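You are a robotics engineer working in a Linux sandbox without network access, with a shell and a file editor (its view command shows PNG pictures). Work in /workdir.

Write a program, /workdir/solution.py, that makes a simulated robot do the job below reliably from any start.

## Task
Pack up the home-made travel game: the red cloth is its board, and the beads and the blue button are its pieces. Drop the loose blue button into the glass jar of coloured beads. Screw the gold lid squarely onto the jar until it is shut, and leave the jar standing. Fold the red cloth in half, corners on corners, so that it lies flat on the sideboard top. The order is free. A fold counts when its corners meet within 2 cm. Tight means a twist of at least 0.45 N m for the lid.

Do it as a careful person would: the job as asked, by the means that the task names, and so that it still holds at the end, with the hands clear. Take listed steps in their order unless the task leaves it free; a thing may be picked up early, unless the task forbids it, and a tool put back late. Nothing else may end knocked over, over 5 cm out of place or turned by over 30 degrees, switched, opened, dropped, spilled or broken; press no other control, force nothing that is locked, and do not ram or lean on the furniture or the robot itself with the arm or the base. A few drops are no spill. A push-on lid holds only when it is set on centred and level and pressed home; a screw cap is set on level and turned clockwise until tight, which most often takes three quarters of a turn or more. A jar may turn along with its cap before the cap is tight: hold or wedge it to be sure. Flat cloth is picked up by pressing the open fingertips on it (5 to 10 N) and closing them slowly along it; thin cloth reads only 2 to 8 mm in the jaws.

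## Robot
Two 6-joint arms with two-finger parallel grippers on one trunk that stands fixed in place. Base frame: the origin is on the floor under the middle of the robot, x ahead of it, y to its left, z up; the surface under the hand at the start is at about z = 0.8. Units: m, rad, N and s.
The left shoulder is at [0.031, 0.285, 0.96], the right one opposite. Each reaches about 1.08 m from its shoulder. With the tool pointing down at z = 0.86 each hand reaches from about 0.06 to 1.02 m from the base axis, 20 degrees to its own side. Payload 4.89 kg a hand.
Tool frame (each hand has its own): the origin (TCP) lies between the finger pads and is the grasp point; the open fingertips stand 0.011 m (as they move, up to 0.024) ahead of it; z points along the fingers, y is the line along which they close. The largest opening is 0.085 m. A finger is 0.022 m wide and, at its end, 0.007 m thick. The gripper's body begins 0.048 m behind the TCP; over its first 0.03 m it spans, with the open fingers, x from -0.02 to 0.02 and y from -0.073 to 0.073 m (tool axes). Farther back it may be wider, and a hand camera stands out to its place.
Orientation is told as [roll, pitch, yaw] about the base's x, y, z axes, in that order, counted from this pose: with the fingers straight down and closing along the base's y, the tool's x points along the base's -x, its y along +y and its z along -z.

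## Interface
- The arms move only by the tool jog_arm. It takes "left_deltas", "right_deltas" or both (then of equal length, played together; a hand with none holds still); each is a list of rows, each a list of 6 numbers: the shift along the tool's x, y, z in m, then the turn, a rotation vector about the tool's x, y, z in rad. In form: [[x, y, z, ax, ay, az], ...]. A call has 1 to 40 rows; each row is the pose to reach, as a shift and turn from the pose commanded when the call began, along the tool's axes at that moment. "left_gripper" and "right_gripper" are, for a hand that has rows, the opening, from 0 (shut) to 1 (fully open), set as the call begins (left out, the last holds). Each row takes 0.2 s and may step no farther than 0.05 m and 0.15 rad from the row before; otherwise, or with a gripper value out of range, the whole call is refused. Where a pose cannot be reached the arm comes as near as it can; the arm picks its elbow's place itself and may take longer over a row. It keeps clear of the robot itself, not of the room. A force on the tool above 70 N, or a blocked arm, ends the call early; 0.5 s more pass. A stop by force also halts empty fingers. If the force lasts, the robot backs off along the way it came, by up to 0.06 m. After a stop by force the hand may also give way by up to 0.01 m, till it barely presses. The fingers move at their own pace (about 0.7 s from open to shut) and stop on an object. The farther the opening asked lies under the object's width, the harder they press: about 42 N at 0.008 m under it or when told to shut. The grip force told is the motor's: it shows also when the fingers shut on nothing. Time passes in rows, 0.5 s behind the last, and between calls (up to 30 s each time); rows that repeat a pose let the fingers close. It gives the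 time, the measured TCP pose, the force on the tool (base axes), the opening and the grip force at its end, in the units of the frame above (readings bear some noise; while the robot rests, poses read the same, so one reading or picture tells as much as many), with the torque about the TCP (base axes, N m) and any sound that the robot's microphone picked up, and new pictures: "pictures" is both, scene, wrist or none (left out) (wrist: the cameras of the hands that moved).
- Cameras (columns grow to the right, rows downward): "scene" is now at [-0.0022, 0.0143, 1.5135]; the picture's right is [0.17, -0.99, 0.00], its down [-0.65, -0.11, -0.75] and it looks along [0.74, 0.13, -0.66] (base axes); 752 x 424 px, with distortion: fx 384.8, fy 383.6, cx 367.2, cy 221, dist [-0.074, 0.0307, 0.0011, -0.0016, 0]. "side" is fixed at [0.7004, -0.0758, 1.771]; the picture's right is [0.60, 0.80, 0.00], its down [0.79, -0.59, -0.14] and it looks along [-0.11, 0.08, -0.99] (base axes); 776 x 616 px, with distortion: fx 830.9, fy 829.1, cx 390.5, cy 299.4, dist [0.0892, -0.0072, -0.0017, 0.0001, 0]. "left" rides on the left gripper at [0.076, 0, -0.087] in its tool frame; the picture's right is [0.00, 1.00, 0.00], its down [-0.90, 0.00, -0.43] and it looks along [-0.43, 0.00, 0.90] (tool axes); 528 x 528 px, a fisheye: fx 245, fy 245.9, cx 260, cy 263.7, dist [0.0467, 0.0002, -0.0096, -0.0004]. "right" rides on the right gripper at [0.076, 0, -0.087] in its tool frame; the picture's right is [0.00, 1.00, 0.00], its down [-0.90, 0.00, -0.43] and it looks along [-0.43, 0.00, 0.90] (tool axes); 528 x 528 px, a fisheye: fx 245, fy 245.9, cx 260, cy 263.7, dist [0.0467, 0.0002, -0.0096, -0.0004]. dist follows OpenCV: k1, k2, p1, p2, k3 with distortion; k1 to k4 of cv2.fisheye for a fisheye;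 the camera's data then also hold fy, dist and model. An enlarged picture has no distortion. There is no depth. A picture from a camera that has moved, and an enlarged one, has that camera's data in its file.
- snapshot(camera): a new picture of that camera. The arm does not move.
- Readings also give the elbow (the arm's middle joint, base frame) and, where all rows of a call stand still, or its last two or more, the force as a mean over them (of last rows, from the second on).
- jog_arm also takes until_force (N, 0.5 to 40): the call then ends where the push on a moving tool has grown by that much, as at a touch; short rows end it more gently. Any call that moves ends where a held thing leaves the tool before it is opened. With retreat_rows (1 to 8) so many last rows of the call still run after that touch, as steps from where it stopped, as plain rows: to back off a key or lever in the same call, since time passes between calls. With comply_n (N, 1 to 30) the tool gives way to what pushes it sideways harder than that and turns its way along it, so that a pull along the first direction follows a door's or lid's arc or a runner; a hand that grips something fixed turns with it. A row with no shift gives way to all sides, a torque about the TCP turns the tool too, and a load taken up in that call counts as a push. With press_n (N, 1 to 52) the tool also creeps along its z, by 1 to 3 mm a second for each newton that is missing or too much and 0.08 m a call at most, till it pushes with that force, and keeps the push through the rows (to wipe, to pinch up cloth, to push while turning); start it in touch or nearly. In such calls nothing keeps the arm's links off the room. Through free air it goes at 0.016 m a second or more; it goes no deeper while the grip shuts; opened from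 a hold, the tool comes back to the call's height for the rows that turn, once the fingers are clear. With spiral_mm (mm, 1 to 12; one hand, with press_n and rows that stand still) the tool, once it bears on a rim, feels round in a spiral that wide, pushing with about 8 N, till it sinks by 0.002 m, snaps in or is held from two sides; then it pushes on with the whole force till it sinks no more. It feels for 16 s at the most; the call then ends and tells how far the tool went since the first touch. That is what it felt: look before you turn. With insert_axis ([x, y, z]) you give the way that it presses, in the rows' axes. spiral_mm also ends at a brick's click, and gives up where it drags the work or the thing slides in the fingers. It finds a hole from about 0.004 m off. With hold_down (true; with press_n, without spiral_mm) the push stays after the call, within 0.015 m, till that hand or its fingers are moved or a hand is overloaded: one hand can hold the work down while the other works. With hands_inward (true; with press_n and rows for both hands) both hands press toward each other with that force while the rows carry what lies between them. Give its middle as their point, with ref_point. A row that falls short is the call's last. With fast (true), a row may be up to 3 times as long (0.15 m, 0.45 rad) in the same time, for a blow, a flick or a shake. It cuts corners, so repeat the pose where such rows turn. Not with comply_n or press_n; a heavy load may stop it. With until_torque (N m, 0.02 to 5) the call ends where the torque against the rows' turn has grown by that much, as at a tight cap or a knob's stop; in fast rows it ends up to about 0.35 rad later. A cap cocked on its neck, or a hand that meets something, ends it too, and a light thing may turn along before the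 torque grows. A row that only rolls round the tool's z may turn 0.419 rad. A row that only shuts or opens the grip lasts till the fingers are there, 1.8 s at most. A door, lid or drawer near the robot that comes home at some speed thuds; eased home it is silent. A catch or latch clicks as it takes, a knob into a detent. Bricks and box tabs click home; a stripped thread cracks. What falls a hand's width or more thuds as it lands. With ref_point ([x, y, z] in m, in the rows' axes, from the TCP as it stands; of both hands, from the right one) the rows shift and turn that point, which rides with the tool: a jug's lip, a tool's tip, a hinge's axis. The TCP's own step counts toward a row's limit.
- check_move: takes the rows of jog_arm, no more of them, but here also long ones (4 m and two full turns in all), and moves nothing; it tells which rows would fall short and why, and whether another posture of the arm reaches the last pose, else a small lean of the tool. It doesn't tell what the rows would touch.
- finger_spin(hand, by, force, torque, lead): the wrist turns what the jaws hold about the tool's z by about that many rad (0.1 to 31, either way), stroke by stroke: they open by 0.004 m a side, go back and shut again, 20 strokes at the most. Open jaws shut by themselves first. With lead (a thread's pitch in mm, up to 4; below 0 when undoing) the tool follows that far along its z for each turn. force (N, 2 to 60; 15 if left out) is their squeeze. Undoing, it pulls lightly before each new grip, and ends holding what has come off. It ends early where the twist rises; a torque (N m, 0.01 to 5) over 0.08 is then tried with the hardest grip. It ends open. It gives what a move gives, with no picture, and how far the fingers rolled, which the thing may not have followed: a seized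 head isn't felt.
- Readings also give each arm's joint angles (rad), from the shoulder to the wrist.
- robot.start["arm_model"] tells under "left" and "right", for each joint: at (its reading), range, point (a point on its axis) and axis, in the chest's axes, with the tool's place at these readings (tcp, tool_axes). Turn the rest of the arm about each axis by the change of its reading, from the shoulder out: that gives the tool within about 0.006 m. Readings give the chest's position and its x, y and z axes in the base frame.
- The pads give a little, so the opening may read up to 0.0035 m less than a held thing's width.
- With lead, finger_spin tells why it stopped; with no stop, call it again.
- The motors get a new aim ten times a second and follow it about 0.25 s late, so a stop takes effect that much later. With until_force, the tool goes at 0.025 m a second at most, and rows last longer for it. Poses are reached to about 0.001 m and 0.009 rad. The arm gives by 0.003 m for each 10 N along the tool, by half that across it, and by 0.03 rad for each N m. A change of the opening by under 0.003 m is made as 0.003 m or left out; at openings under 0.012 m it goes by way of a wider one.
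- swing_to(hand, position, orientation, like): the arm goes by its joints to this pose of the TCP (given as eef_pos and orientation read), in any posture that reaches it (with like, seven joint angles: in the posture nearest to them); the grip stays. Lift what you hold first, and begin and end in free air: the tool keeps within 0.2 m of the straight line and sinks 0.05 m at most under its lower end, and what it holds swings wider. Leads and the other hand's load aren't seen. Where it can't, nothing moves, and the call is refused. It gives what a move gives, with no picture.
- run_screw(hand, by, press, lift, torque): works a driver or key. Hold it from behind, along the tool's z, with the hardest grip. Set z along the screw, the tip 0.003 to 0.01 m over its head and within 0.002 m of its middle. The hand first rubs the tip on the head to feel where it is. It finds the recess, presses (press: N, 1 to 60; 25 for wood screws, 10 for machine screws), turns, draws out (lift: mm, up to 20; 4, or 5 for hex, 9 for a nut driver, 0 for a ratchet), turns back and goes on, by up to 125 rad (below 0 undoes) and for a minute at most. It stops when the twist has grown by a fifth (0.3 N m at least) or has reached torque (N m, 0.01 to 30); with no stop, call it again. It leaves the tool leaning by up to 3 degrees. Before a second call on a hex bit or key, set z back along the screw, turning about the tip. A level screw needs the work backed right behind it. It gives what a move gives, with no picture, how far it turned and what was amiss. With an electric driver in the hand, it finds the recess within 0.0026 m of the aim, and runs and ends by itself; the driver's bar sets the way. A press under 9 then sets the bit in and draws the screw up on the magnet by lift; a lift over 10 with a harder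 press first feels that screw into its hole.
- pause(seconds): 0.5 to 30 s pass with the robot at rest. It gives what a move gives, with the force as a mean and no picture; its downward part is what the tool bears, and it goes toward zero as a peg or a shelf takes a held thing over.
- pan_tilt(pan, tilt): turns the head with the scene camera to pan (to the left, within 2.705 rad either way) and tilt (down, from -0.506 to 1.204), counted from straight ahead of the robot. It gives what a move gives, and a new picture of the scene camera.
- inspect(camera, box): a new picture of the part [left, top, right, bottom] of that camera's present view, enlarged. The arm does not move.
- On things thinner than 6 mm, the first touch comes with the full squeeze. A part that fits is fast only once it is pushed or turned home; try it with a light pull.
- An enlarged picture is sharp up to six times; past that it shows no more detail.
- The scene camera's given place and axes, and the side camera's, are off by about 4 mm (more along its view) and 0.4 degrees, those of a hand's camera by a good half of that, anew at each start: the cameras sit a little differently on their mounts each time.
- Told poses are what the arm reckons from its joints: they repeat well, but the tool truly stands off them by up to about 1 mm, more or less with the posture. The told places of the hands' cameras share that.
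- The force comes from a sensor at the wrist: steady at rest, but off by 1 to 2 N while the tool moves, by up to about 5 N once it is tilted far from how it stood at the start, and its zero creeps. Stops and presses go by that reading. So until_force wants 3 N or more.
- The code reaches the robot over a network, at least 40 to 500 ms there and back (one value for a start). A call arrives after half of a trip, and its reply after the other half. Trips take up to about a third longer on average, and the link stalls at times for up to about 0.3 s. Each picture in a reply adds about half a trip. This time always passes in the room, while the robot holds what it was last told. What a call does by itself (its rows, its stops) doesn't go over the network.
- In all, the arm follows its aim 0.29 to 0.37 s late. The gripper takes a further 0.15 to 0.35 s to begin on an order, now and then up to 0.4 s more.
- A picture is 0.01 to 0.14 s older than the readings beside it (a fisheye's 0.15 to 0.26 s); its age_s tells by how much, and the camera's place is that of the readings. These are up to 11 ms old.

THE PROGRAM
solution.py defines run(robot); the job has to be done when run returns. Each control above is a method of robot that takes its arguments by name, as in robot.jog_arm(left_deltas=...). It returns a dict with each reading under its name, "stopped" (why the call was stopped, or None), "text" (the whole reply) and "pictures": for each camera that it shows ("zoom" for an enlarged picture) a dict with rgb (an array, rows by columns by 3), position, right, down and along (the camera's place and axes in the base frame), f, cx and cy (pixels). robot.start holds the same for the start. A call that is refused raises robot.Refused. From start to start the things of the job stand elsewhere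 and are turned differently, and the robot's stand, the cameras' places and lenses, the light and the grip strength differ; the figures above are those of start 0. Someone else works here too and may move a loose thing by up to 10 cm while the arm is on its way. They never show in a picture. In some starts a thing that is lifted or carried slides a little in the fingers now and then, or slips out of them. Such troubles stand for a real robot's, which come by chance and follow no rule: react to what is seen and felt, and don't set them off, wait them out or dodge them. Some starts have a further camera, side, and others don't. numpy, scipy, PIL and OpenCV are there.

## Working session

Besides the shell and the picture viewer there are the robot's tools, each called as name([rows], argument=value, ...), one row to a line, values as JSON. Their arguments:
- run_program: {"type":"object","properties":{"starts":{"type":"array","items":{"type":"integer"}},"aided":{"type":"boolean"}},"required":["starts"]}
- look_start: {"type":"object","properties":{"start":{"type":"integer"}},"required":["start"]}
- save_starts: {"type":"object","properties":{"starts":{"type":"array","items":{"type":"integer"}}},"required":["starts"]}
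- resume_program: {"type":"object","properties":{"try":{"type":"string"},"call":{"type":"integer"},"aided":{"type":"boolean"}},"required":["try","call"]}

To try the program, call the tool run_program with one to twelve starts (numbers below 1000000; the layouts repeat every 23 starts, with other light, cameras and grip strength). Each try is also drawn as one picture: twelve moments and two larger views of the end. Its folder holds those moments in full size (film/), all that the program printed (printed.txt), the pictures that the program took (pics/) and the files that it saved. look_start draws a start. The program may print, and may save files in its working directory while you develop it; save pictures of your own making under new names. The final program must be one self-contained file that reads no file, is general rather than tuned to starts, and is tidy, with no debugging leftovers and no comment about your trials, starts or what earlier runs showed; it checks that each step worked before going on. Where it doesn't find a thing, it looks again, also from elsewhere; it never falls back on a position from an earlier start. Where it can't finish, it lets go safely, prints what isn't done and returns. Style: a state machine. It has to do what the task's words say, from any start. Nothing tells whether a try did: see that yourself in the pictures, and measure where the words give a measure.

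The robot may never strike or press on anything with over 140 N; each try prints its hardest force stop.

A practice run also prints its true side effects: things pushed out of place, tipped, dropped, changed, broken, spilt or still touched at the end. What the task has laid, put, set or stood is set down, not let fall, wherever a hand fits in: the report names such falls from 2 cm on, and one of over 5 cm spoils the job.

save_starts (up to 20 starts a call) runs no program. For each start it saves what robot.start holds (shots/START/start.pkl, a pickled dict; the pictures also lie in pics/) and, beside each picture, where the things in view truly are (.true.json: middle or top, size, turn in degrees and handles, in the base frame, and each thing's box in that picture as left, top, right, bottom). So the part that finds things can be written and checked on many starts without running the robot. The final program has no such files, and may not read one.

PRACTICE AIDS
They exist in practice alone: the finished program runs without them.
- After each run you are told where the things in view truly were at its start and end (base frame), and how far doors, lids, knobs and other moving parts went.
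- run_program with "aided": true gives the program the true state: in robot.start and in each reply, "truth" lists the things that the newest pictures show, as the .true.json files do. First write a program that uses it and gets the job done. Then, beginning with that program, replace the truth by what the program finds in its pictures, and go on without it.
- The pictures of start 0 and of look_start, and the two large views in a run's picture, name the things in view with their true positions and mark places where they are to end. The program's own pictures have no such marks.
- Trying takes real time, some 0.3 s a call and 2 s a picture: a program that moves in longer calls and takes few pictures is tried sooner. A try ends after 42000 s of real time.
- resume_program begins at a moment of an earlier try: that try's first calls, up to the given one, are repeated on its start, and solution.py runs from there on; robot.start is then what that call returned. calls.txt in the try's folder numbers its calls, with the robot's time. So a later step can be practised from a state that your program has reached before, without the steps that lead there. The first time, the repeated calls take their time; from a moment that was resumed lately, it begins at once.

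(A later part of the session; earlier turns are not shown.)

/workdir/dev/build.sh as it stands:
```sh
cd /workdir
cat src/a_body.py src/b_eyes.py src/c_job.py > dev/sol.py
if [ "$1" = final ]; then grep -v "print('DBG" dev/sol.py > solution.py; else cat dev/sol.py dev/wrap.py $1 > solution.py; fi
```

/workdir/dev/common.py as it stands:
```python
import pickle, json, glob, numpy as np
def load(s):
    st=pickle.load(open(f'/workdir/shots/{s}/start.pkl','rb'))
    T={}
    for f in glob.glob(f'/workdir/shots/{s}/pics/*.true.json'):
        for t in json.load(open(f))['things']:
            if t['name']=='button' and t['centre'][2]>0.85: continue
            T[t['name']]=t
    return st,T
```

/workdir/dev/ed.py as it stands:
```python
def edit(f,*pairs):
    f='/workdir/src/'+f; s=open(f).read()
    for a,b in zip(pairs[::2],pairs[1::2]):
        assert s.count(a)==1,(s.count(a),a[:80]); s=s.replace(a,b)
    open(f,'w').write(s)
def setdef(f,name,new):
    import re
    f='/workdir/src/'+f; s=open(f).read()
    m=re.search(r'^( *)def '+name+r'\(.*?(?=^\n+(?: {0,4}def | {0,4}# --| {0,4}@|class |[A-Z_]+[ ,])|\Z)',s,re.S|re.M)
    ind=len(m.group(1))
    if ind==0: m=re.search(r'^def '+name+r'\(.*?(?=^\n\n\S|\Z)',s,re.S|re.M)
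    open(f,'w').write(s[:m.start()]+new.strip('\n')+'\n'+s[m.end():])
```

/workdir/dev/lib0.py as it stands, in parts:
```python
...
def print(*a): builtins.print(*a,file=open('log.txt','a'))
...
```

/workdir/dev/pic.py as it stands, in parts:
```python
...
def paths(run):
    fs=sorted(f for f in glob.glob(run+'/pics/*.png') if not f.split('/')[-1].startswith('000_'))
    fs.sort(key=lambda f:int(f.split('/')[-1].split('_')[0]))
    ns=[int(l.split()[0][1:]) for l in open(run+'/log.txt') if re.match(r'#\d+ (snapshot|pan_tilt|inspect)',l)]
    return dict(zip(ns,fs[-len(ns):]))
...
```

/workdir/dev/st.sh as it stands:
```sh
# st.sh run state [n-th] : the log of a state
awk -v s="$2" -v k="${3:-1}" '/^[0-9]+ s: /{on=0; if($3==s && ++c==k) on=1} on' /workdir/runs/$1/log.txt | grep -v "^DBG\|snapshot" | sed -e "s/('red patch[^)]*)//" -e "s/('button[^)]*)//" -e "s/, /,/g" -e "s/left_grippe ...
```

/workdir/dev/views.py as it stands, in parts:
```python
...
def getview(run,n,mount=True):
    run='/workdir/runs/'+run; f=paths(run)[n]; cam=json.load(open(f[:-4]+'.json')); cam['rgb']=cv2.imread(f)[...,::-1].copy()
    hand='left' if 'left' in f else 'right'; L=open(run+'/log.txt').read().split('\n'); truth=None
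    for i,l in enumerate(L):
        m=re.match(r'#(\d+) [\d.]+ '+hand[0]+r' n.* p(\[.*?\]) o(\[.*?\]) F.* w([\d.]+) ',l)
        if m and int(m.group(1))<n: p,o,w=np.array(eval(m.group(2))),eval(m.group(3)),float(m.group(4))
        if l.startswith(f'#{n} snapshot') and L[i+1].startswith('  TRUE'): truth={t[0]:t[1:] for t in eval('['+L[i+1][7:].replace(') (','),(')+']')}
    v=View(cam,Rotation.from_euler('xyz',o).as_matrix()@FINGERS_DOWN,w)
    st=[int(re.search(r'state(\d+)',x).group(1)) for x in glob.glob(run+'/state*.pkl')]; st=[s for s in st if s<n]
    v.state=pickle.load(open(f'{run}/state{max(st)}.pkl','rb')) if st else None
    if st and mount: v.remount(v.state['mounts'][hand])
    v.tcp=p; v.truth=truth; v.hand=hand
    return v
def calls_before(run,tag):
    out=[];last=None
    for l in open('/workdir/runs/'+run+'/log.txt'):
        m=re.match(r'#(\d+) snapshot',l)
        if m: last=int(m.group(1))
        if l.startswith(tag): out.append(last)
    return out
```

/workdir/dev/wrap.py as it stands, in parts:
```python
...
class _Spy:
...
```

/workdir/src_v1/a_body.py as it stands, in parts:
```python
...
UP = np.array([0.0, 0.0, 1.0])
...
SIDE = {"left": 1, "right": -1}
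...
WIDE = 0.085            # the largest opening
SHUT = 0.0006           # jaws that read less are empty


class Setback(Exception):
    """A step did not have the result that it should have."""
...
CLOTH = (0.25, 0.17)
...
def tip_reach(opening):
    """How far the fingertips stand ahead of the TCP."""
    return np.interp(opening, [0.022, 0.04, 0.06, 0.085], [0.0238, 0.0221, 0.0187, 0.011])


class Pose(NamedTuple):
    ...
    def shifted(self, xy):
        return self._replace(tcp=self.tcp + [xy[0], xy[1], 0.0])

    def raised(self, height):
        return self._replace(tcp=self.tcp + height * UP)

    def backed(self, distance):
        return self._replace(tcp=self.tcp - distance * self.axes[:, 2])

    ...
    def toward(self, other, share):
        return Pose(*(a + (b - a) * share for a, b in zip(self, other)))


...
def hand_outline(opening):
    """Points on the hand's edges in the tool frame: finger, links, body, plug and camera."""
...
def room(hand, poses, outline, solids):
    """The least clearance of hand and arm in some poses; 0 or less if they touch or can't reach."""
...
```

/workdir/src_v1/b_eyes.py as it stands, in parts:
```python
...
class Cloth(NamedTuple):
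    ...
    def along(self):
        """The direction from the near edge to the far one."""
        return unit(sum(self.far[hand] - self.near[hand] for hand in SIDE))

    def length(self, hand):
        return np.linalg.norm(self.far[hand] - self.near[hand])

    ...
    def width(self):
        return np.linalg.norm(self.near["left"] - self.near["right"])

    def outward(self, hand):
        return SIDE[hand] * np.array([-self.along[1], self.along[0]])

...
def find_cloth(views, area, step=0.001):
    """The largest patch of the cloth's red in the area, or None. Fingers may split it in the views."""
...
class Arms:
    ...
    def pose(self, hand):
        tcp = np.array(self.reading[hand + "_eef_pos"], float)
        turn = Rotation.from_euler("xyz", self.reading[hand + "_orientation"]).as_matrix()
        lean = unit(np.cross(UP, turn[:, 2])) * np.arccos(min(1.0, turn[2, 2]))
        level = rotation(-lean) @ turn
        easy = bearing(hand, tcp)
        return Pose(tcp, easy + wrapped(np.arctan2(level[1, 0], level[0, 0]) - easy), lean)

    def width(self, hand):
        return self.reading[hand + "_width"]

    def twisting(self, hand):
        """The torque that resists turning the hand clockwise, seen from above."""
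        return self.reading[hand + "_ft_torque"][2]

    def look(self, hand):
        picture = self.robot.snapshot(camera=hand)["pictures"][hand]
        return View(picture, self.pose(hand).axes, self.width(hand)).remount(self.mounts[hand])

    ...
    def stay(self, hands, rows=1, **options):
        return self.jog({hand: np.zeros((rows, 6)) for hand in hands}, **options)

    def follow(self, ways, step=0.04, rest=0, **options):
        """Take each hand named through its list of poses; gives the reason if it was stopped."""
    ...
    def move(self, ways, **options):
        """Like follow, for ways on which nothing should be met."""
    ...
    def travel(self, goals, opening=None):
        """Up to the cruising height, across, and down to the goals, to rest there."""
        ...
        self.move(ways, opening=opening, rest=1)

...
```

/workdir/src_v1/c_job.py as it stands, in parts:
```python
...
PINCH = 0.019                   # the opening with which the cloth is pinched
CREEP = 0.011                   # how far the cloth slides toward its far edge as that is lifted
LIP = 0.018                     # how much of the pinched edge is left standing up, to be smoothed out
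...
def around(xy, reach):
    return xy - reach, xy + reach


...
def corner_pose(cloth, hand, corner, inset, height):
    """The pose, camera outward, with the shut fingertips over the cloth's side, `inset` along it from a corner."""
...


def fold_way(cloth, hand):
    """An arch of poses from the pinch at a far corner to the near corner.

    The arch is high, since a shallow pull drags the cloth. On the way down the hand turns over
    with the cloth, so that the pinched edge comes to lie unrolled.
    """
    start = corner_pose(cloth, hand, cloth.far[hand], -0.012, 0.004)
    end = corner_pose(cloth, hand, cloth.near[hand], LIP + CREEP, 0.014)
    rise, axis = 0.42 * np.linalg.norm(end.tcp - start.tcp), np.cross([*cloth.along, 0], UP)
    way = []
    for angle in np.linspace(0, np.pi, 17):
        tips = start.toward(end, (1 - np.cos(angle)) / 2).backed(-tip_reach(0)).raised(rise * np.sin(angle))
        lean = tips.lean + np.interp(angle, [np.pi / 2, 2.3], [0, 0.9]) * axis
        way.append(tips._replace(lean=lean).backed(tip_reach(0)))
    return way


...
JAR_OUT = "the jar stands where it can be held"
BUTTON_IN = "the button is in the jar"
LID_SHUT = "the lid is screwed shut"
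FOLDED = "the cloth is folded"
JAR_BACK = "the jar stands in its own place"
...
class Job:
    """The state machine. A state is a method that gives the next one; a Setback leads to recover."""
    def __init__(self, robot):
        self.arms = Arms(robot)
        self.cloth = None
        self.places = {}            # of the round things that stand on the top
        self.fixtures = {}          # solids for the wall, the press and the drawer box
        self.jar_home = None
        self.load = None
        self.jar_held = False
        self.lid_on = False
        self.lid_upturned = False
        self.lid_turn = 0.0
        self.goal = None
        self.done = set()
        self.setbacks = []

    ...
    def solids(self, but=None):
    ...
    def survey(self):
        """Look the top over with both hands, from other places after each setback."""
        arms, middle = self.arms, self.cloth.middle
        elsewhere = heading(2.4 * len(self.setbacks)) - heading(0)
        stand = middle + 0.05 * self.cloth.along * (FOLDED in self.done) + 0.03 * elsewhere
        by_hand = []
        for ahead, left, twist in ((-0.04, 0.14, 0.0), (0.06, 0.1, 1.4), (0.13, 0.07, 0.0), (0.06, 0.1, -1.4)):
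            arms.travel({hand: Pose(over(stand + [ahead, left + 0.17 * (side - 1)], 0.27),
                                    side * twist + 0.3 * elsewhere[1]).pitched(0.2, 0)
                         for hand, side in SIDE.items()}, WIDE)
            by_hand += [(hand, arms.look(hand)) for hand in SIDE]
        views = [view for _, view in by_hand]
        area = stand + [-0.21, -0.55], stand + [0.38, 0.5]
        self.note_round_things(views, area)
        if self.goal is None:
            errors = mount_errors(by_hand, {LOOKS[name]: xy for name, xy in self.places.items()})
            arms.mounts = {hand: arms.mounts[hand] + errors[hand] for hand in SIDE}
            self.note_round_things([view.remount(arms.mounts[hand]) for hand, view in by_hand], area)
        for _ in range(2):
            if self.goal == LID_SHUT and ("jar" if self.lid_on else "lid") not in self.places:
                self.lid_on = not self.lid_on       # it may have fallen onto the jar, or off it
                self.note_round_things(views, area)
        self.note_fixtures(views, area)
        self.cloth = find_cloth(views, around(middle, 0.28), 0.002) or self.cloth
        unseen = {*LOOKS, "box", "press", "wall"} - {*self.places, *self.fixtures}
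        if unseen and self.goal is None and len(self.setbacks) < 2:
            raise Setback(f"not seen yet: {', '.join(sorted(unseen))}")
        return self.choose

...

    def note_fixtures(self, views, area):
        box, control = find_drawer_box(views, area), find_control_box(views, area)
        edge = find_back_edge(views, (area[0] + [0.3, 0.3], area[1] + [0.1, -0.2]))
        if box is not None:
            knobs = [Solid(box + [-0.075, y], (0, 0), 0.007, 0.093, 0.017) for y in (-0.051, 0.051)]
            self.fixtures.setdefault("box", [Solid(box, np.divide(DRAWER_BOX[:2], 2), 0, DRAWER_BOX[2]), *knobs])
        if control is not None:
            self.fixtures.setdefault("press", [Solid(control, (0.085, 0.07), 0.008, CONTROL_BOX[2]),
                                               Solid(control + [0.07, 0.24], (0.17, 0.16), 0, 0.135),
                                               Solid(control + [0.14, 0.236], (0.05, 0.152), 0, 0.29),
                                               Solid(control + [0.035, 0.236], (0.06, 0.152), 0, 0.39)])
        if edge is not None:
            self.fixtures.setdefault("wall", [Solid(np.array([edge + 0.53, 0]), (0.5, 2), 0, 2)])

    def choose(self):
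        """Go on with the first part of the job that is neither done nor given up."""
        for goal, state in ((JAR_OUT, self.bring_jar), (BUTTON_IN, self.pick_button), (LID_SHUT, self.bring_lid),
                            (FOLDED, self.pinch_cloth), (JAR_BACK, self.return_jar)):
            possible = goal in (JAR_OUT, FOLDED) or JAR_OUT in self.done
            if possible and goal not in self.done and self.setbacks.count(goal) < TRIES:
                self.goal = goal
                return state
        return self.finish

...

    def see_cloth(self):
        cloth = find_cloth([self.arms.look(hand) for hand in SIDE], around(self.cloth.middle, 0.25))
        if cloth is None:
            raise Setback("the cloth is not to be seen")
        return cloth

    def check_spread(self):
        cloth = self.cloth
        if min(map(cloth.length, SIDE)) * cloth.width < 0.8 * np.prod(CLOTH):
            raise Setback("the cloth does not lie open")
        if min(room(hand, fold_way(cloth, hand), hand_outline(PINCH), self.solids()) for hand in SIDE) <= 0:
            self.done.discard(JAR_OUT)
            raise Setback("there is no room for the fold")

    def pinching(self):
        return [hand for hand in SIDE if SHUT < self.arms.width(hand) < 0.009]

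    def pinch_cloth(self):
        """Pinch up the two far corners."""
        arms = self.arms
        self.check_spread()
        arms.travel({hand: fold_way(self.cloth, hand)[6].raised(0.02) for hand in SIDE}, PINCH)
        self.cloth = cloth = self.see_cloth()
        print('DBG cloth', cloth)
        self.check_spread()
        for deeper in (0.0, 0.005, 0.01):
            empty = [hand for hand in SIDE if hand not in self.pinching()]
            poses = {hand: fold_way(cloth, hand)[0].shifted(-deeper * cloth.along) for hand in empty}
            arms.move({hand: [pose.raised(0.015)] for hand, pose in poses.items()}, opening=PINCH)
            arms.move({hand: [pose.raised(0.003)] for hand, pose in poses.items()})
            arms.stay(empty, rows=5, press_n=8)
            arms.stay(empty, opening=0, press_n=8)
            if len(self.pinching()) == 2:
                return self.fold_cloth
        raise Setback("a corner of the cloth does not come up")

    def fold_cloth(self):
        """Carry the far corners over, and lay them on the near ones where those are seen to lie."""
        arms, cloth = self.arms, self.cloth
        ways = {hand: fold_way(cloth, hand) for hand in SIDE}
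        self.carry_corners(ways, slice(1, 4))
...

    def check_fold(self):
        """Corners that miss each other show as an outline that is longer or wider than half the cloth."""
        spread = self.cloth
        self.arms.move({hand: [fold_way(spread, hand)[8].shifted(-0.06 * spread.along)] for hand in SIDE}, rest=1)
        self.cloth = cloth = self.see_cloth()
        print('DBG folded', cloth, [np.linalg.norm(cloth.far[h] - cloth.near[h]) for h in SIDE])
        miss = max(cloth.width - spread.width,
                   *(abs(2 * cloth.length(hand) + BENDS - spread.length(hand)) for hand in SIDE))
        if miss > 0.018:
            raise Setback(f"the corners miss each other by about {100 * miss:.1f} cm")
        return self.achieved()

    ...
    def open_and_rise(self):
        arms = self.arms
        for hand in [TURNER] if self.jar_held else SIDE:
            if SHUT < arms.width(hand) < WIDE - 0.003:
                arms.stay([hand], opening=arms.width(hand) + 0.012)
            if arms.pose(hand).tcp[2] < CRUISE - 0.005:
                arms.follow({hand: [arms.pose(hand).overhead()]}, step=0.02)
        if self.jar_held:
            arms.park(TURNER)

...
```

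```bash
cd /workdir/dev && cat > e9.py <<'E'
from ed import *
edit('a_body.py', "SHUT = 0.0006           # jaws that read less are empty\n", "")
edit('b_eyes.py', '''    def outward(self, hand):
''', '''    def lies_open(self, within=0.012):
        """Whether all four edges have their full length."""
        widths = [np.linalg.norm(corners["left"] - corners["right"]) for corners in self]
        return min(map(self.length, SIDE)) > CLOTH[0] - within and min(widths) > CLOTH[1] - within

    def outward(self, hand):
''')
setdef('c_job.py', 'fold_way', '''
def laying(pose, cloth, share):
    """The pose turned over about its fingertips, so that a pinched edge comes to lie unrolled."""
    lean = pose.lean + 0.9 * share * np.cross([*cloth.along, 0], UP)
    return pose.backed(-tip_reach(0))._replace(lean=lean).backed(tip_reach(0))


def fold_way(cloth, hand):
    """An arch of poses from the pinch at a far corner to the near corner; high, since a shallow pull drags."""
    start = corner_pose(cloth, hand, cloth.far[hand], -HEM, 0.004)
    end = corner_pose(cloth, hand, cloth.near[hand], LIP + CREEP, 0.014)
    rise = 0.42 * np.linalg.norm(end.tcp - start.tcp)
    return [laying(start.toward(end, (1 - np.cos(angle)) / 2).raised(rise * np.sin(angle)),
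                   cloth, np.interp(angle, [np.pi / 2, 2.3], [0, 1])) for angle in np.linspace(0, np.pi, 17)]


def spread_way(cloth, board, hand):
    """Poses from the pinch at a near corner up till the cloth hangs free, and slantwise down onto the board's place."""
    corner = board.near[hand] - np.clip((board.width - cloth.width) / 2, 0, 0.003) * board.outward(hand)
    lift = [corner_pose(cloth, hand, cloth.near[hand], HEM, height) for height in (0.004, 0.04)]
    return lift + [laying(corner_pose(board, hand, corner, inset, height), board, share) for inset, height, share in
                   ((0.14, 0.26, 0), (0.29, 0.26, 0), (0.25, 0.21, 0), (0.14, 0.1, 1), (0.05, 0.02, 1), (LIP, 0.014, 1))]
''')
edit('c_job.py',
 'CREEP = 0.011 ', 'HEM = 0.012                     # how far from its edge the cloth is pinched\nCREEP = 0.011 ',
 "        self.cloth = None\n", "        self.cloth = None\n        self.board = None           # the cloth as it was when it last lay open\n",
 '''        self.cloth = find_cloth(views, around(middle, 0.28), 0.002) or self.cloth
''', '''        self.note_cloth(find_cloth(views, around(middle, 0.28), 0.002) or self.cloth)
''',
 '''    def note_fixtures(self''', '''    def note_cloth(self, cloth):
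        self.cloth = cloth
        if self.board is None or cloth.lies_open():
            self.board = cloth

    def note_fixtures(self''',
 "(FOLDED, self.pinch_cloth)", "(FOLDED, self.inspect_cloth)",
 "if SHUT < arms.width(hand) < WIDE", "if 0 < arms.width(hand) < WIDE")
s=open('../src/c_job.py').read()
a=s.index("    def see_cloth(self):"); b=s.index("    def check_fold(self):")
s=s[:a]+'''    def see_cloth(self):
        cloth = find_cloth([self.arms.look(hand) for hand in SIDE], around(self.cloth.middle, 0.25))
        if cloth is None:
            raise Setback("the cloth is not to be seen")
        return cloth

    def hover_over_cloth(self):
        self.arms.travel({hand: fold_way(self.board, hand)[6].raised(0.02) for hand in SIDE}, PINCH)
        self.note_cloth(self.see_cloth())
        print('DBG cloth', self.cloth)

    def pinches(self, hand, least=0.0):
        return least < self.arms.width(hand) < 0.009 and self.arms.squeeze(hand) > 1.5

    def pinch(self, ways, inward):
        """Pinch up a pleat where each hand's way begins. A hand that gets none tries again farther in."""
        arms = self.arms
        if min(room(hand, way, hand_outline(PINCH), self.solids()) for hand, way in ways.items()) <= 0:
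            self.done.discard(JAR_OUT)
            raise Setback("there is no room to handle the cloth")
        empty = list(SIDE)
        for deeper in (0.0, 0.005, 0.01):
            poses = {hand: ways[hand][0].shifted(deeper * inward) for hand in empty}
            arms.move({hand: [pose.raised(0.015)] for hand, pose in poses.items()}, opening=PINCH)
            arms.move({hand: [pose.raised(0.003)] for hand, pose in poses.items()})
            arms.stay(empty, rows=5, press_n=8)
            arms.stay(empty, opening=0, press_n=8)
            empty = [hand for hand in SIDE if not self.pinches(hand, 0.0012)]
            if not empty:
                return
        raise Setback("a corner of the cloth does not come up")

    def carry_corners(self, ways, stretch):
        """Take the corners along a stretch of their ways; tells whether both came along."""
        stopped = self.arms.follow({hand: way[stretch] for hand, way in ways.items()}, rest=1)
        return not stopped and all(map(self.pinches, SIDE))

    def abandon_corners(self, ways, direction):
        """One corner is lost: lay the other down at the end (1) or the beginning (-1) of its way."""
        reached = np.argmin([np.linalg.norm(pose.tcp - self.arms.pose("left").tcp) for pose in ways["left"]])
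        self.carry_corners(ways, slice(reached, None, direction))
        raise Setback("a corner of the cloth has left the fingers")

    def lay_corners(self, ways):
        """Let the corners go, stroke them outward with the shut fingertips, and press them flat."""
        arms, cloth = self.arms, self.cloth
        arms.move({hand: [way[-1].raised(0.004)] for hand, way in ways.items()}, opening=0.025, rest=3)
        arms.move({hand: [way[-1].raised(0.008).backed(0.04)] for hand, way in ways.items()}, step=0.01)
        for end in (LIP - 0.009, LIP - 0.021):
            arms.move({hand: [corner_pose(cloth, hand, cloth.near[hand], end + inset, height)
                              for inset, height in ((0.029, 0.03), (0.022, 0.012), (0, 0.005))]
                       for hand in SIDE}, step=0.01, rest=1, opening=0)
            arms.stay(SIDE, rows=10, press_n=6)
            arms.move({hand: [arms.pose(hand).raised(0.03)] for hand in SIDE})

    def inspect_cloth(self):
        self.hover_over_cloth()
        return self.fold_cloth if self.cloth.lies_open() else self.spread_cloth

    def spread_cloth(self):
        """Let the rumpled cloth hang from its near corners, and draw it out on its place."""
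        ways = {hand: spread_way(self.cloth, self.board, hand) for hand in SIDE}
        self.pinch(ways, self.cloth.along)
        if not self.carry_corners(ways, slice(1, None)):
            self.abandon_corners(ways, 1)
        self.cloth = self.board
        self.lay_corners(ways)
        self.hover_over_cloth()
        if not self.cloth.lies_open(within=0.025):
            raise Setback("the cloth does not lie open")
        return self.fold_cloth

    def fold_cloth(self):
        """Carry the far corners over, and lay them on the near ones where those are seen to lie."""
        cloth = self.cloth
        ways = {hand: fold_way(cloth, hand) for hand in SIDE}
        self.pinch(ways, -cloth.along)
        if not (self.carry_corners(ways, slice(1, 4)) and self.carry_corners(ways, slice(4, 9))):
            self.abandon_corners(ways, -1)
        near = self.see_cloth().near
        print('DBG near', near)
        self.cloth = Cloth(near, {hand: cloth.far[hand] + near[hand] - cloth.near[hand] for hand in SIDE})
        for hand, way in ways.items():
            change = near[hand] - cloth.near[hand] - CREEP * cloth.along
            way[9:] = [pose.shifted(min(1, step / 4) * change) for step, pose in enumerate(way[9:], 1)]
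        if not self.carry_corners(ways, slice(9, None)):
            self.abandon_corners(ways, -1)
        self.lay_corners(ways)
        return self.check_fold

'''+s[b:]
open('../src/c_job.py','w').write(s)
edit('b_eyes.py','''    def twisting(self, hand):''','''    def squeeze(self, hand):
        return self.reading[hand + "_finger_force"]

    def twisting(self, hand):''')
E
python3 e9.py && cat > mkcloth.py <<'E'
# mkcloth.py "{start: [(hands, pose index), ...]}" : only jar out + fold; the k-th fold loses these corners at that pose
import sys
from common import load
F=eval(sys.argv[1]); keys={tuple(round(x,2) for x in load(s)[0]['left_eef_pos']+load(s)[0]['right_eef_pos']):f for s,f in F.items()}
print(f'''

FAULTS={keys!r}
_carry=Job.carry_corners
def run(robot):
    st=robot.start; me=np.r_[st['left_eef_pos'],st['right_eef_pos']]
    faults=list(FAULTS[min(FAULTS,key=lambda k:np.linalg.norm(me-k))])
    def carry(self, ways, stretch):
        n=len(ways['left']); idx=list(range(n))[stretch]
        if faults and stretch.step is None:
            hands,k,*spread=faults[0]
            if k in idx and bool(spread)==(n!=17):
                faults.pop(0); hs=[h for h in SIDE if h[0] in hands]
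                _carry(self,ways,slice(idx[0],k+1)); print('    FAULT',hands,k,spread)
                self.arms.stay(hs,rows=2,opening=0.014); self.arms.stay(hs,opening=0)
                return False
        return _carry(self,ways,stretch)
    Job.carry_corners=carry
    job = Job(_Spy(robot))
    job.done = {{BUTTON_IN, LID_SHUT, JAR_BACK}}
    job.run()
''')
E
cat > cl.py <<'E'
import sys,re,numpy as np
from numpy import array
from collections import namedtuple
Cloth=namedtuple('Cloth','near far')
for r in sys.argv[1:]:
    print(r); t=None
    for l in open(r+'/log.txt'):
        m=re.search(r"\('red patch', (\[\[.*?\]\]), ([\d.]+)",l)
        if m: t=(np.round(1000*(np.array(eval(m.group(1)))-[0,0,.8])).astype(int).tolist(),m.group(2))
        if re.match(r'\d+ s: .*(cloth|fold)',l) or l.startswith('    '): print(' ',l.strip()[:90])
        if l.startswith(('DBG cloth','DBG folded')):
            c=eval(l[l.index('Cloth('):l.index('})')+2])
            print('     seen',[round(1000*np.linalg.norm(c.far[h]-c.near[h])) for h in ('left','right')],[round(1000*np.linalg.norm(d['left']-d['right'])) for d in c],'true',str(t).replace(' ',''))
E
ls ../shots | sort -n | tr '\n' ' '; python3 mkcloth.py "{1:[('l',8),('r',3)], 3:[('r',13),('lr',8)], 4:[('l',6),('l',15)]}" > x.py && cd .. && sh dev/build.sh dev/x.py && python3 -c "import solution"
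```

```text
0 1 2 3 4 5 6 7 8 9 10 11 12 13 14 15 16 17 18 19 20 21 22 23 24 25 26 27 28 29 30 31 
```

run_program(starts=[1,3,4], aided=true)

```text
start 1: the program ran to its end; ended at 448 s after 232 calls; force stops 0; side effects: bead jar was pushed out of place; picture: runs/049_start1/film.png
truly, at the start (base frame, m): button middle [0.847, -0.107, 0.802], turned -113.0 degrees; bead jar middle [0.914, -0.029, 0.854], turned -109.0 degrees; red patch middle [0.67, -0.02, 0.8], its own corners [[0.539, -0.096, 0.8], [0.789, -0.114, 0.8], [0.801, 0.056, 0.8], [0.551, 0.073, 0.8]], 100% lying open; sideboard top top [0.72, 0.15, 0.8], turned -90.0 degrees; press dial middle [0.511, 0.29, 0.85], turned to 0.0 degrees (shut 0.0, open 270.0); heart pattern middle [0.585, -0.38, 0.8], its own corners [[0.475, -0.235, 0.8], [0.485, -0.532, 0.8], [0.695, -0.525, 0.8], [0.685, -0.228, 0.8]], 100% lying open; press power key middle [0.518, 0.355, 0.832], slid to -0.0 (shut 0.0, open 0.002); press platen middle [0.687, 0.57, 1.048], turned to 55.0 degrees (shut 0.0, open 55.0)
truly, at the end (base frame, m): button middle [0.847, -0.107, 0.802], turned -113.0 degrees; bead jar middle [0.634, 0.152, 0.854], turned -109.0 degrees; red patch middle [0.671, -0.027, 0.804], its own corners [[0.549, -0.095, 0.8], [0.781, -0.109, 0.8], [0.677, 0.006, 0.804], [0.567, 0.074, 0.8]], 80% lying open; sideboard top top [0.72, 0.15, 0.8], turned -90.0 degrees; press dial middle [0.511, 0.29, 0.85], turned to 0.0 degrees (shut 0.0, open 270.0); press power key middle [0.518, 0.355, 0.832], slid to -0.0 (shut 0.0, open 0.002); heart pattern middle [0.585, -0.38, 0.8], its own corners [[0.475, -0.235, 0.8], [0.485, -0.532, 0.8], [0.695, -0.525, 0.8], [0.685, -0.228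, 0.8]], 100% lying open
truly, parts that move: press dial turns from 0 (shut) to 270 (open) degrees: 0 at the start, 0 to 0 on the way, 0 at the end; press power key slides from 0 (shut) to 2 (open) mm: -0 at the start, -0 to -0 on the way, -0 at the end; press platen turns from 0 (shut) to 55 (open) degrees: 55 at the start, 55 to 55 on the way, 55 at the end; small buttons drawer slides from 0 (shut) to 90 (open) mm: 0 at the start, 0 to 0 on the way, 0 at the end; small stones drawer slides from 0 (shut) to 90 (open) mm: 0 at the start, 0 to 0 on the way, 0 at the end; small thread drawer slides from 0 (shut) to 90 (open) mm: 0 at the start, 0 to 0 on the way, 0 at the end; small spares drawer slides from 0 (shut) to 90 (open) mm: 0 at the start, 0 to 0 on the way, 0 at the end; top sideboard drawer slides from 0 (shut) to 408 (open) mm: 0 at the start, 0 to 0 on the way, 0 at the end
    not seen yet: button
    not seen yet: button
    FAULT l 8 []
    a corner of the cloth has left the fingers
    there is no room to handle the cloth
    there is no room to handle the cloth
    there is no room to handle the cloth
    there is no room to handle the cloth
    there is no room to handle the cloth
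NOT done: the cloth is folded

start 3: the program ran to its end; ended at 465 s after 254 calls; force stops 0; side effects: none; picture: runs/049_start3/film.png
truly, at the start (base frame, m): button middle [0.875, -0.053, 0.802], turned 31.0 degrees; bead jar middle [0.789, -0.01, 0.854], turned -28.0 degrees; red patch middle [0.62, 0.03, 0.8], its own corners [[0.489, -0.046, 0.8], [0.739, -0.064, 0.8], [0.751, 0.106, 0.8], [0.501, 0.123, 0.8]], 100% lying open; sideboard top top [0.67, 0.2, 0.8], turned -90.0 degrees; press platen middle [0.637, 0.62, 1.048], turned to 55.0 degrees (shut 0.0, open 55.0); press dial middle [0.461, 0.34, 0.85], turned to 0.0 degrees (shut 0.0, open 270.0); press power key middle [0.468, 0.405, 0.832], slid to -0.0 (shut 0.0, open 0.002); heart pattern middle [0.535, -0.33, 0.8], its own corners [[0.425, -0.185, 0.8], [0.435, -0.482, 0.8], [0.645, -0.475, 0.8], [0.635, -0.178, 0.8]], 100% lying open; heat press middle [0.623, 0.535, 0.867], turned -90.0 degrees
truly, at the end (base frame, m): button middle [0.875, -0.053, 0.802], turned 31.0 degrees; bead jar middle [0.593, 0.203, 0.854], turned -27.0 degrees; red patch middle [0.532, 0.036, 0.804], its own corners [[0.483, -0.043, 0.802], [0.603, -0.047, 0.801], [0.619, 0.112, 0.801], [0.507, 0.117, 0.803]], 55% lying open; sideboard top top [0.67, 0.2, 0.8], turned -90.0 degrees; press dial middle [0.461, 0.34, 0.85], turned to 0.0 degrees (shut 0.0, open 270.0); press power key middle [0.468, 0.405, 0.832], slid to -0.0 (shut 0.0, open 0.002); heart pattern middle [0.535, -0.33, 0.8], its own corners [[0.425, -0.185, 0.8], [0.435, -0.482, 0.8], [0.645, -0.475, 0.8], [0.635, -0.178, 0.8]], 100% lying open; heat press middle [0.623, 0.535, 0.867], turned -90.0 degrees
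truly, parts that move: press platen turns from 0 (shut) to 55 (open) degrees: 55 at the start, 55 to 55 on the way, 55 at the end; press dial turns from 0 (shut) to 270 (open) degrees: 0 at the start, 0 to 0 on the way, 0 at the end; press power key slides from 0 (shut) to 2 (open) mm: -0 at the start, -0 to -0 on the way, -0 at the end; small buttons drawer slides from 0 (shut) to 90 (open) mm: 0 at the start, 0 to 0 on the way, 0 at the end; small stones drawer slides from 0 (shut) to 90 (open) mm: 0 at the start, 0 to 0 on the way, 0 at the end; small thread drawer slides from 0 (shut) to 90 (open) mm: 0 at the start, 0 to 0 on the way, 0 at the end; small spares drawer slides from 0 (shut) to 90 (open) mm: 0 at the start, 0 to 0 on the way, 0 at the end; top sideboard drawer slides from 0 (shut) to 408 (open) mm: 0 at the start, 0 to 0 on the way, 0 at the end
    not seen yet: button
    not seen yet: button
    FAULT r 13 []
    a corner of the cloth has left the fingers
    the cloth does not lie open
    the cloth does not lie open
    the cloth does not lie open
    the cloth does not lie open
    the cloth does not lie open
NOT done: the cloth is folded

start 4: the program ran to its end; ended at 438 s after 251 calls; force stops 0; side effects: none; picture: runs/049_start4/film.png
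truly, at the start (base frame, m): button middle [0.78, -0.158, 0.802], turned 133.0 degrees; bead jar middle [0.837, 0.034, 0.854], turned 29.0 degrees; red patch middle [0.62, -0.02, 0.8], its own corners [[0.489, -0.096, 0.8], [0.739, -0.114, 0.8], [0.751, 0.056, 0.8], [0.501, 0.074, 0.8]], 100% lying open; sideboard top top [0.67, 0.15, 0.8], turned -90.0 degrees; press dial middle [0.461, 0.29, 0.85], turned to 0.0 degrees (shut 0.0, open 270.0); press power key middle [0.468, 0.355, 0.832], slid to -0.0 (shut 0.0, open 0.002); press platen middle [0.637, 0.57, 1.048], turned to 55.0 degrees (shut 0.0, open 55.0)
truly, at the end (base frame, m): button middle [0.78, -0.158, 0.802], turned 133.0 degrees; bead jar middle [0.592, 0.152, 0.854], turned 30.0 degrees; red patch middle [0.552, -0.005, 0.803], its own corners [[0.498, -0.099, 0.801], [0.641, -0.07, 0.802], [0.634, 0.091, 0.803], [0.502, 0.062, 0.802]], 61% lying open; sideboard top top [0.67, 0.15, 0.8], turned -90.0 degrees; press dial middle [0.461, 0.29, 0.85], turned to 0.0 degrees (shut 0.0, open 270.0); press power key middle [0.468, 0.355, 0.832], slid to -0.0 (shut 0.0, open 0.002); heart pattern middle [0.535, -0.38, 0.8], its own corners [[0.425, -0.235, 0.8], [0.435, -0.532, 0.8], [0.645, -0.525, 0.8], [0.635, -0.228, 0.8]], 100% lying open; heat press middle [0.622, 0.485, 0.867], turned -90.0 degrees; press platen middle [0.637, 0.57, 1.048], turned to 55.0 degrees (shut 0.0, open 55.0)
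truly, parts that move: press dial turns from 0 (shut) to 270 (open) degrees: 0 at the start, 0 to 0 on the way, 0 at the end; press power key slides from 0 (shut) to 2 (open) mm: -0 at the start, -0 to -0 on the way, -0 at the end; press platen turns from 0 (shut) to 55 (open) degrees: 55 at the start, 55 to 55 on the way, 55 at the end; small buttons drawer slides from 0 (shut) to 90 (open) mm: 0 at the start, 0 to 0 on the way, 0 at the end; small stones drawer slides from 0 (shut) to 90 (open) mm: 0 at the start, 0 to 0 on the way, 0 at the end; small thread drawer slides from 0 (shut) to 90 (open) mm: 0 at the start, 0 to 0 on the way, 0 at the end; small spares drawer slides from 0 (shut) to 90 (open) mm: 0 at the start, 0 to 0 on the way, 0 at the end; top sideboard drawer slides from 0 (shut) to 408 (open) mm: 0 at the start, 0 to 0 on the way, 0 at the end
    not seen yet: button
    not seen yet: button
    FAULT l 6 []
    a corner of the cloth has left the fingers
    the cloth does not lie open
    the cloth does not lie open
    the cloth does not lie open
    the cloth does not lie open
    the cloth does not lie open
NOT done: the cloth is folded
```

```bash
cd /workdir && cp dev/final_v1.py solution.py; for s in 1 3 4; do python3 dev/cl.py runs/049_start$s | head -15; done; sh dev/st.sh 049_start4 spread_cloth; cat dev/pic.py
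```

```text
runs/049_start1
  not seen yet: button
  not seen yet: button
  93 s: inspect_cloth
     seen [248, 247] [168, 168] true ([[539,-96,0],[789,-114,0],[801,56,0],[551,73,0]],'0.801')
  98 s: fold_cloth
  FAULT l 8 []
  a corner of the cloth has left the fingers
  145 s: inspect_cloth
     seen [149, 229] [168, 172] true ([[549,-95,0],[781,-109,0],[677,6,4],[567,74,0]],'0.826')
  152 s: spread_cloth
  there is no room to handle the cloth
  206 s: inspect_cloth
     seen [149, 230] [167, 172] true ([[549,-95,0],[781,-109,0],[677,6,4],[567,74,0]],'0.826')
  211 s: spread_cloth
runs/049_start3
  not seen yet: button
  not seen yet: button
  84 s: inspect_cloth
     seen [247, 246] [166, 168] true ([[489,-46,0],[739,-64,0],[751,106,0],[501,123,0]],'0.801')
  89 s: fold_cloth
  FAULT r 13 []
  a corner of the cloth has left the fingers
  133 s: inspect_cloth
     seen [224, 228] [168, 160] true ([[498,-34,0],[720,-53,0],[743,105,1],[518,134,0]],'0.811')
  139 s: spread_cloth
     seen [205, 212] [162, 160] true ([[492,-44,0],[696,-50,0],[708,109,1],[502,120,0]],'0.81')
  the cloth does not lie open
  199 s: inspect_cloth
     seen [205, 210] [164, 161] true ([[492,-44,0],[696,-50,0],[708,109,1],[502,120,0]],'0.81')
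runs/049_start4
  not seen yet: button
  not seen yet: button
  82 s: inspect_cloth
     seen [246, 247] [169, 169] true ([[489,-96,0],[739,-114,0],[751,56,0],[501,74,0]],'0.801')
  86 s: fold_cloth
  FAULT l 6 []
  a corner of the cloth has left the fingers
  127 s: inspect_cloth
     seen [232, 229] [167, 161] true ([[502,-98,0],[735,-109,0],[747,54,4],[514,71,0]],'0.814')
  133 s: spread_cloth
     seen [215, 213] [161, 162] true ([[497,-93,6],[698,-99,0],[719,60,4],[508,69,4]],'0.815')
  the cloth does not lie open
  186 s: inspect_cloth
     seen [216, 212] [160, 162] true ([[497,-93,6],[698,-99,0],[719,60,4],[508,69,4]],'0.815')
133 s: spread_cloth
#79 135.3 l n5 g: 0.224,g: 0.224 p[0.5272,0.0569,0.8421] o[0.002,-0.054,-1.633] F[0.1,-0.3,0.3] T-0.01 w0.0195 g0.0 
#79 135.3 r n5 g: 0.224,g: 0.224 p[0.5147,-0.0853,0.8432] o[0.0,-0.052,1.504] F[0.0,0.6,0.4] T0.0 w0.0191 g0.1 
#80 136.2 l n1  p[0.5279,0.0565,0.8315] o[-0.002,-0.045,-1.644] F[0.0,-0.4,0.5] T0.0 w0.0195 g0.1 
#80 136.2 r n1  p[0.5149,-0.0852,0.8309] o[0.002,-0.052,1.504] F[0.3,0.1,0.4] T0.0 w0.0191 g0.0 
#81 137.8 l n5 press_n: 8 p[0.5279,0.0565,0.8247] o[0.0,-0.043,-1.643] F[-1.2,0.7,10.2] T0.02 w0.0195 g0.2 
#81 137.8 r n5 press_n: 8 p[0.5155,-0.085,0.8249] o[-0.002,-0.051,1.504] F[-1.5,-0.5,9.8] T-0.01 w0.0195 g0.6 
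#82 139.1 l n1 press_n: 8,g: 0.0,g: 0.0 p[0.5284,0.0562,0.8246] o[0.002,-0.042,-1.642] F[-0.4,0.6,7.6] T0.01 w0.0017 g31.0 
#82 139.1 r n1 press_n: 8,g: 0.0,g: 0.0 p[0.5158,-0.0846,0.825] o[-0.005,-0.051,1.504] F[-0.6,-0.1,7.4] T0.0 w0.0013 g30.6 
#83 145.2 l n27  p[0.5029,0.0608,0.8267] o[0.897,-0.049,-1.665] F[0.1,0.2,-1.9] T-0.05 w0.0017 g31.3 
#83 145.2 r n27  p[0.4894,-0.0827,0.8254] o[-0.89,-0.04,1.525] F[0.4,0.1,0.0] T0.04 w0.0008 g30.2 
#84 146.7 l n4 g: 0.294,g: 0.294 p[0.5021,0.0597,0.8319] o[0.906,-0.047,-1.665] F[-0.2,0.5,-2.0] T-0.07 w0.0244 g0.0 
#84 146.7 r n4 g: 0.294,g: 0.294 p[0.4898,-0.0813,0.8327] o[-0.904,-0.043,1.517] F[0.3,-0.2,0.3] T0.05 w0.0248 g0.0 
#85 148.3 l n5  p[0.4719,0.0642,0.8624] o[0.899,-0.042,-1.667] F[0.0,0.5,-2.3] T-0.09 w0.0244 g0.1 
#85 148.3 r n5  p[0.4587,-0.0827,0.8611] o[-0.904,-0.043,1.517] F[0.0,-0.7,-0.1] T0.11 w0.0248 g0.1 
#86 151.8 l n14 g: 0.0,g: 0.0 p[0.5128,0.0606,0.8282] o[-0.004,-0.049,-1.638] F[0.5,-0.3,-0.1] T0.0 w0.0 g25.1 
#86 151.8 r n14 g: 0.0,g: 0.0 p[0.4988,-0.0831,0.8295] o[0.004,-0.051,1.496] F[0.2,0.7,0.3] T0.02 w0.0 g24.8 
#87 154.6 l n10 press_n: 6 p[0.5134,0.0602,0.8247] o[-0.004,-0.047,-1.638] F[-0.3,0.2,5.8] T0.0 w0.0 g25.1 
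#87 154.6 r n10 press_n: 6 p[0.4989,-0.0823,0.8247] o[0.001,-0.049,1.496] F[0.1,-0.5,6.4] T0.02 w0.0 g24.8 
#88 155.4 l n1  p[0.5132,0.0606,0.8523] o[-0.004,-0.049,-1.638] F[0.4,-0.1,-0.7] T-0.01 w0.0 g25.0 
#88 155.4 r n1  p[0.4992,-0.0825,0.8525] o[0.003,-0.051,1.496] F[0.2,0.3,0.0] T0.01 w0.0 g25.1 
#89 157.7 l n8 g: 0.0,g: 0.0 p[0.4997,0.0611,0.8283] o[0.005,-0.047,-1.648] F[0.2,0.0,-0.2] T0.0 w0.0 g24.7 
#89 157.7 r n8 g: 0.0,g: 0.0 p[0.4869,-0.0837,0.8297] o[0.003,-0.051,1.496] F[0.8,1.1,0.7] T0.01 w0.0 g25.0 
#90 160.4 l n10 press_n: 6 p[0.5007,0.0606,0.8242] o[0.007,-0.047,-1.647] F[-1.3,0.7,6.9] T0.01 w0.0 g24.6 
#90 160.4 r n10 press_n: 6 p[0.4869,-0.0825,0.824] o[0.002,-0.049,1.496] F[-1.1,-0.8,7.8] T0.01 w0.0 g24.9 
#91 161.3 l n1  p[0.5005,0.0611,0.852] o[0.005,-0.047,-1.648] F[-0.3,-0.3,-0.6] T0.0 w0.0 g24.7 
#91 161.3 r n1  p[0.4867,-0.0829,0.8514] o[0.004,-0.05,1.496] F[-0.1,1.5,-0.5] T0.01 w0.0 g24.7 
#92 164.3 l n12 g: 0.224,g: 0.224 p[0.6742,0.0488,0.9303] o[-0.004,-0.049,-1.639] F[0.3,-0.4,-0.1] T-0.01 w0.0189 g0.0 
#92 164.3 r n12 g: 0.224,g: 0.224 p[0.6605,-0.095,0.9316] o[-0.002,-0.052,1.505] F[-0.1,-0.2,0.0] T0.0 w0.0189 g0.2 
  TRUE  (bead jar,[0.592,0.152,0.854],0)  (lid,[0.82,0.13,0.807],0)
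  TRUE  (bead jar,[0.592,0.152,0.854],0)  (lid,[0.82,0.13,0.807],0)
    the cloth does not lie open
"""pic.py run call... -> paths of the pictures taken by snapshot calls"""
import sys,glob,re
def paths(run):
    fs=sorted(f for f in glob.glob(run+'/pics/*.png') if not f.split('/')[-1].startswith('000_'))
    fs.sort(key=lambda f:int(f.split('/')[-1].split('_')[0]))
    ns=[int(l.split()[0][1:]) for l in open(run+'/log.txt') if re.match(r'#\d+ (snapshot|pan_tilt|inspect)',l)]
    return dict(zip(ns,fs[-len(ns):]))
if __name__=='__main__':
    p=paths(sys.argv[1]); print(*[p[int(n)] for n in sys.argv[2:]])
```

```bash
cd /workdir/dev && cat > cv.py <<'E'
# cv.py run:k ... : the pair of pictures behind the k-th 'DBG cloth'/'DBG folded'
import sys,cv2,numpy as np
from views import *
ims=[]
for a in sys.argv[1:]:
    r,k=a.split(':'); n=calls_before(r,('DBG cloth','DBG folded'))[int(k)]; P=paths('/workdir/runs/'+r)
    pair=[cv2.resize(cv2.imread(P[m])[150:400,40:490],None,fx=1.4,fy=1.4,interpolation=cv2.INTER_CUBIC) for m in (n-1,n)]
    i=np.hstack(pair); cv2.putText(i,a,(3,14),0,0.5,(0,255,255),1); ims.append(i)
cv2.imwrite('m.png',np.vstack(ims))
E
python3 cv.py 049_start1:1 049_start4:1 049_start4:2 049_start3:2
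```

```text
(no output)
```

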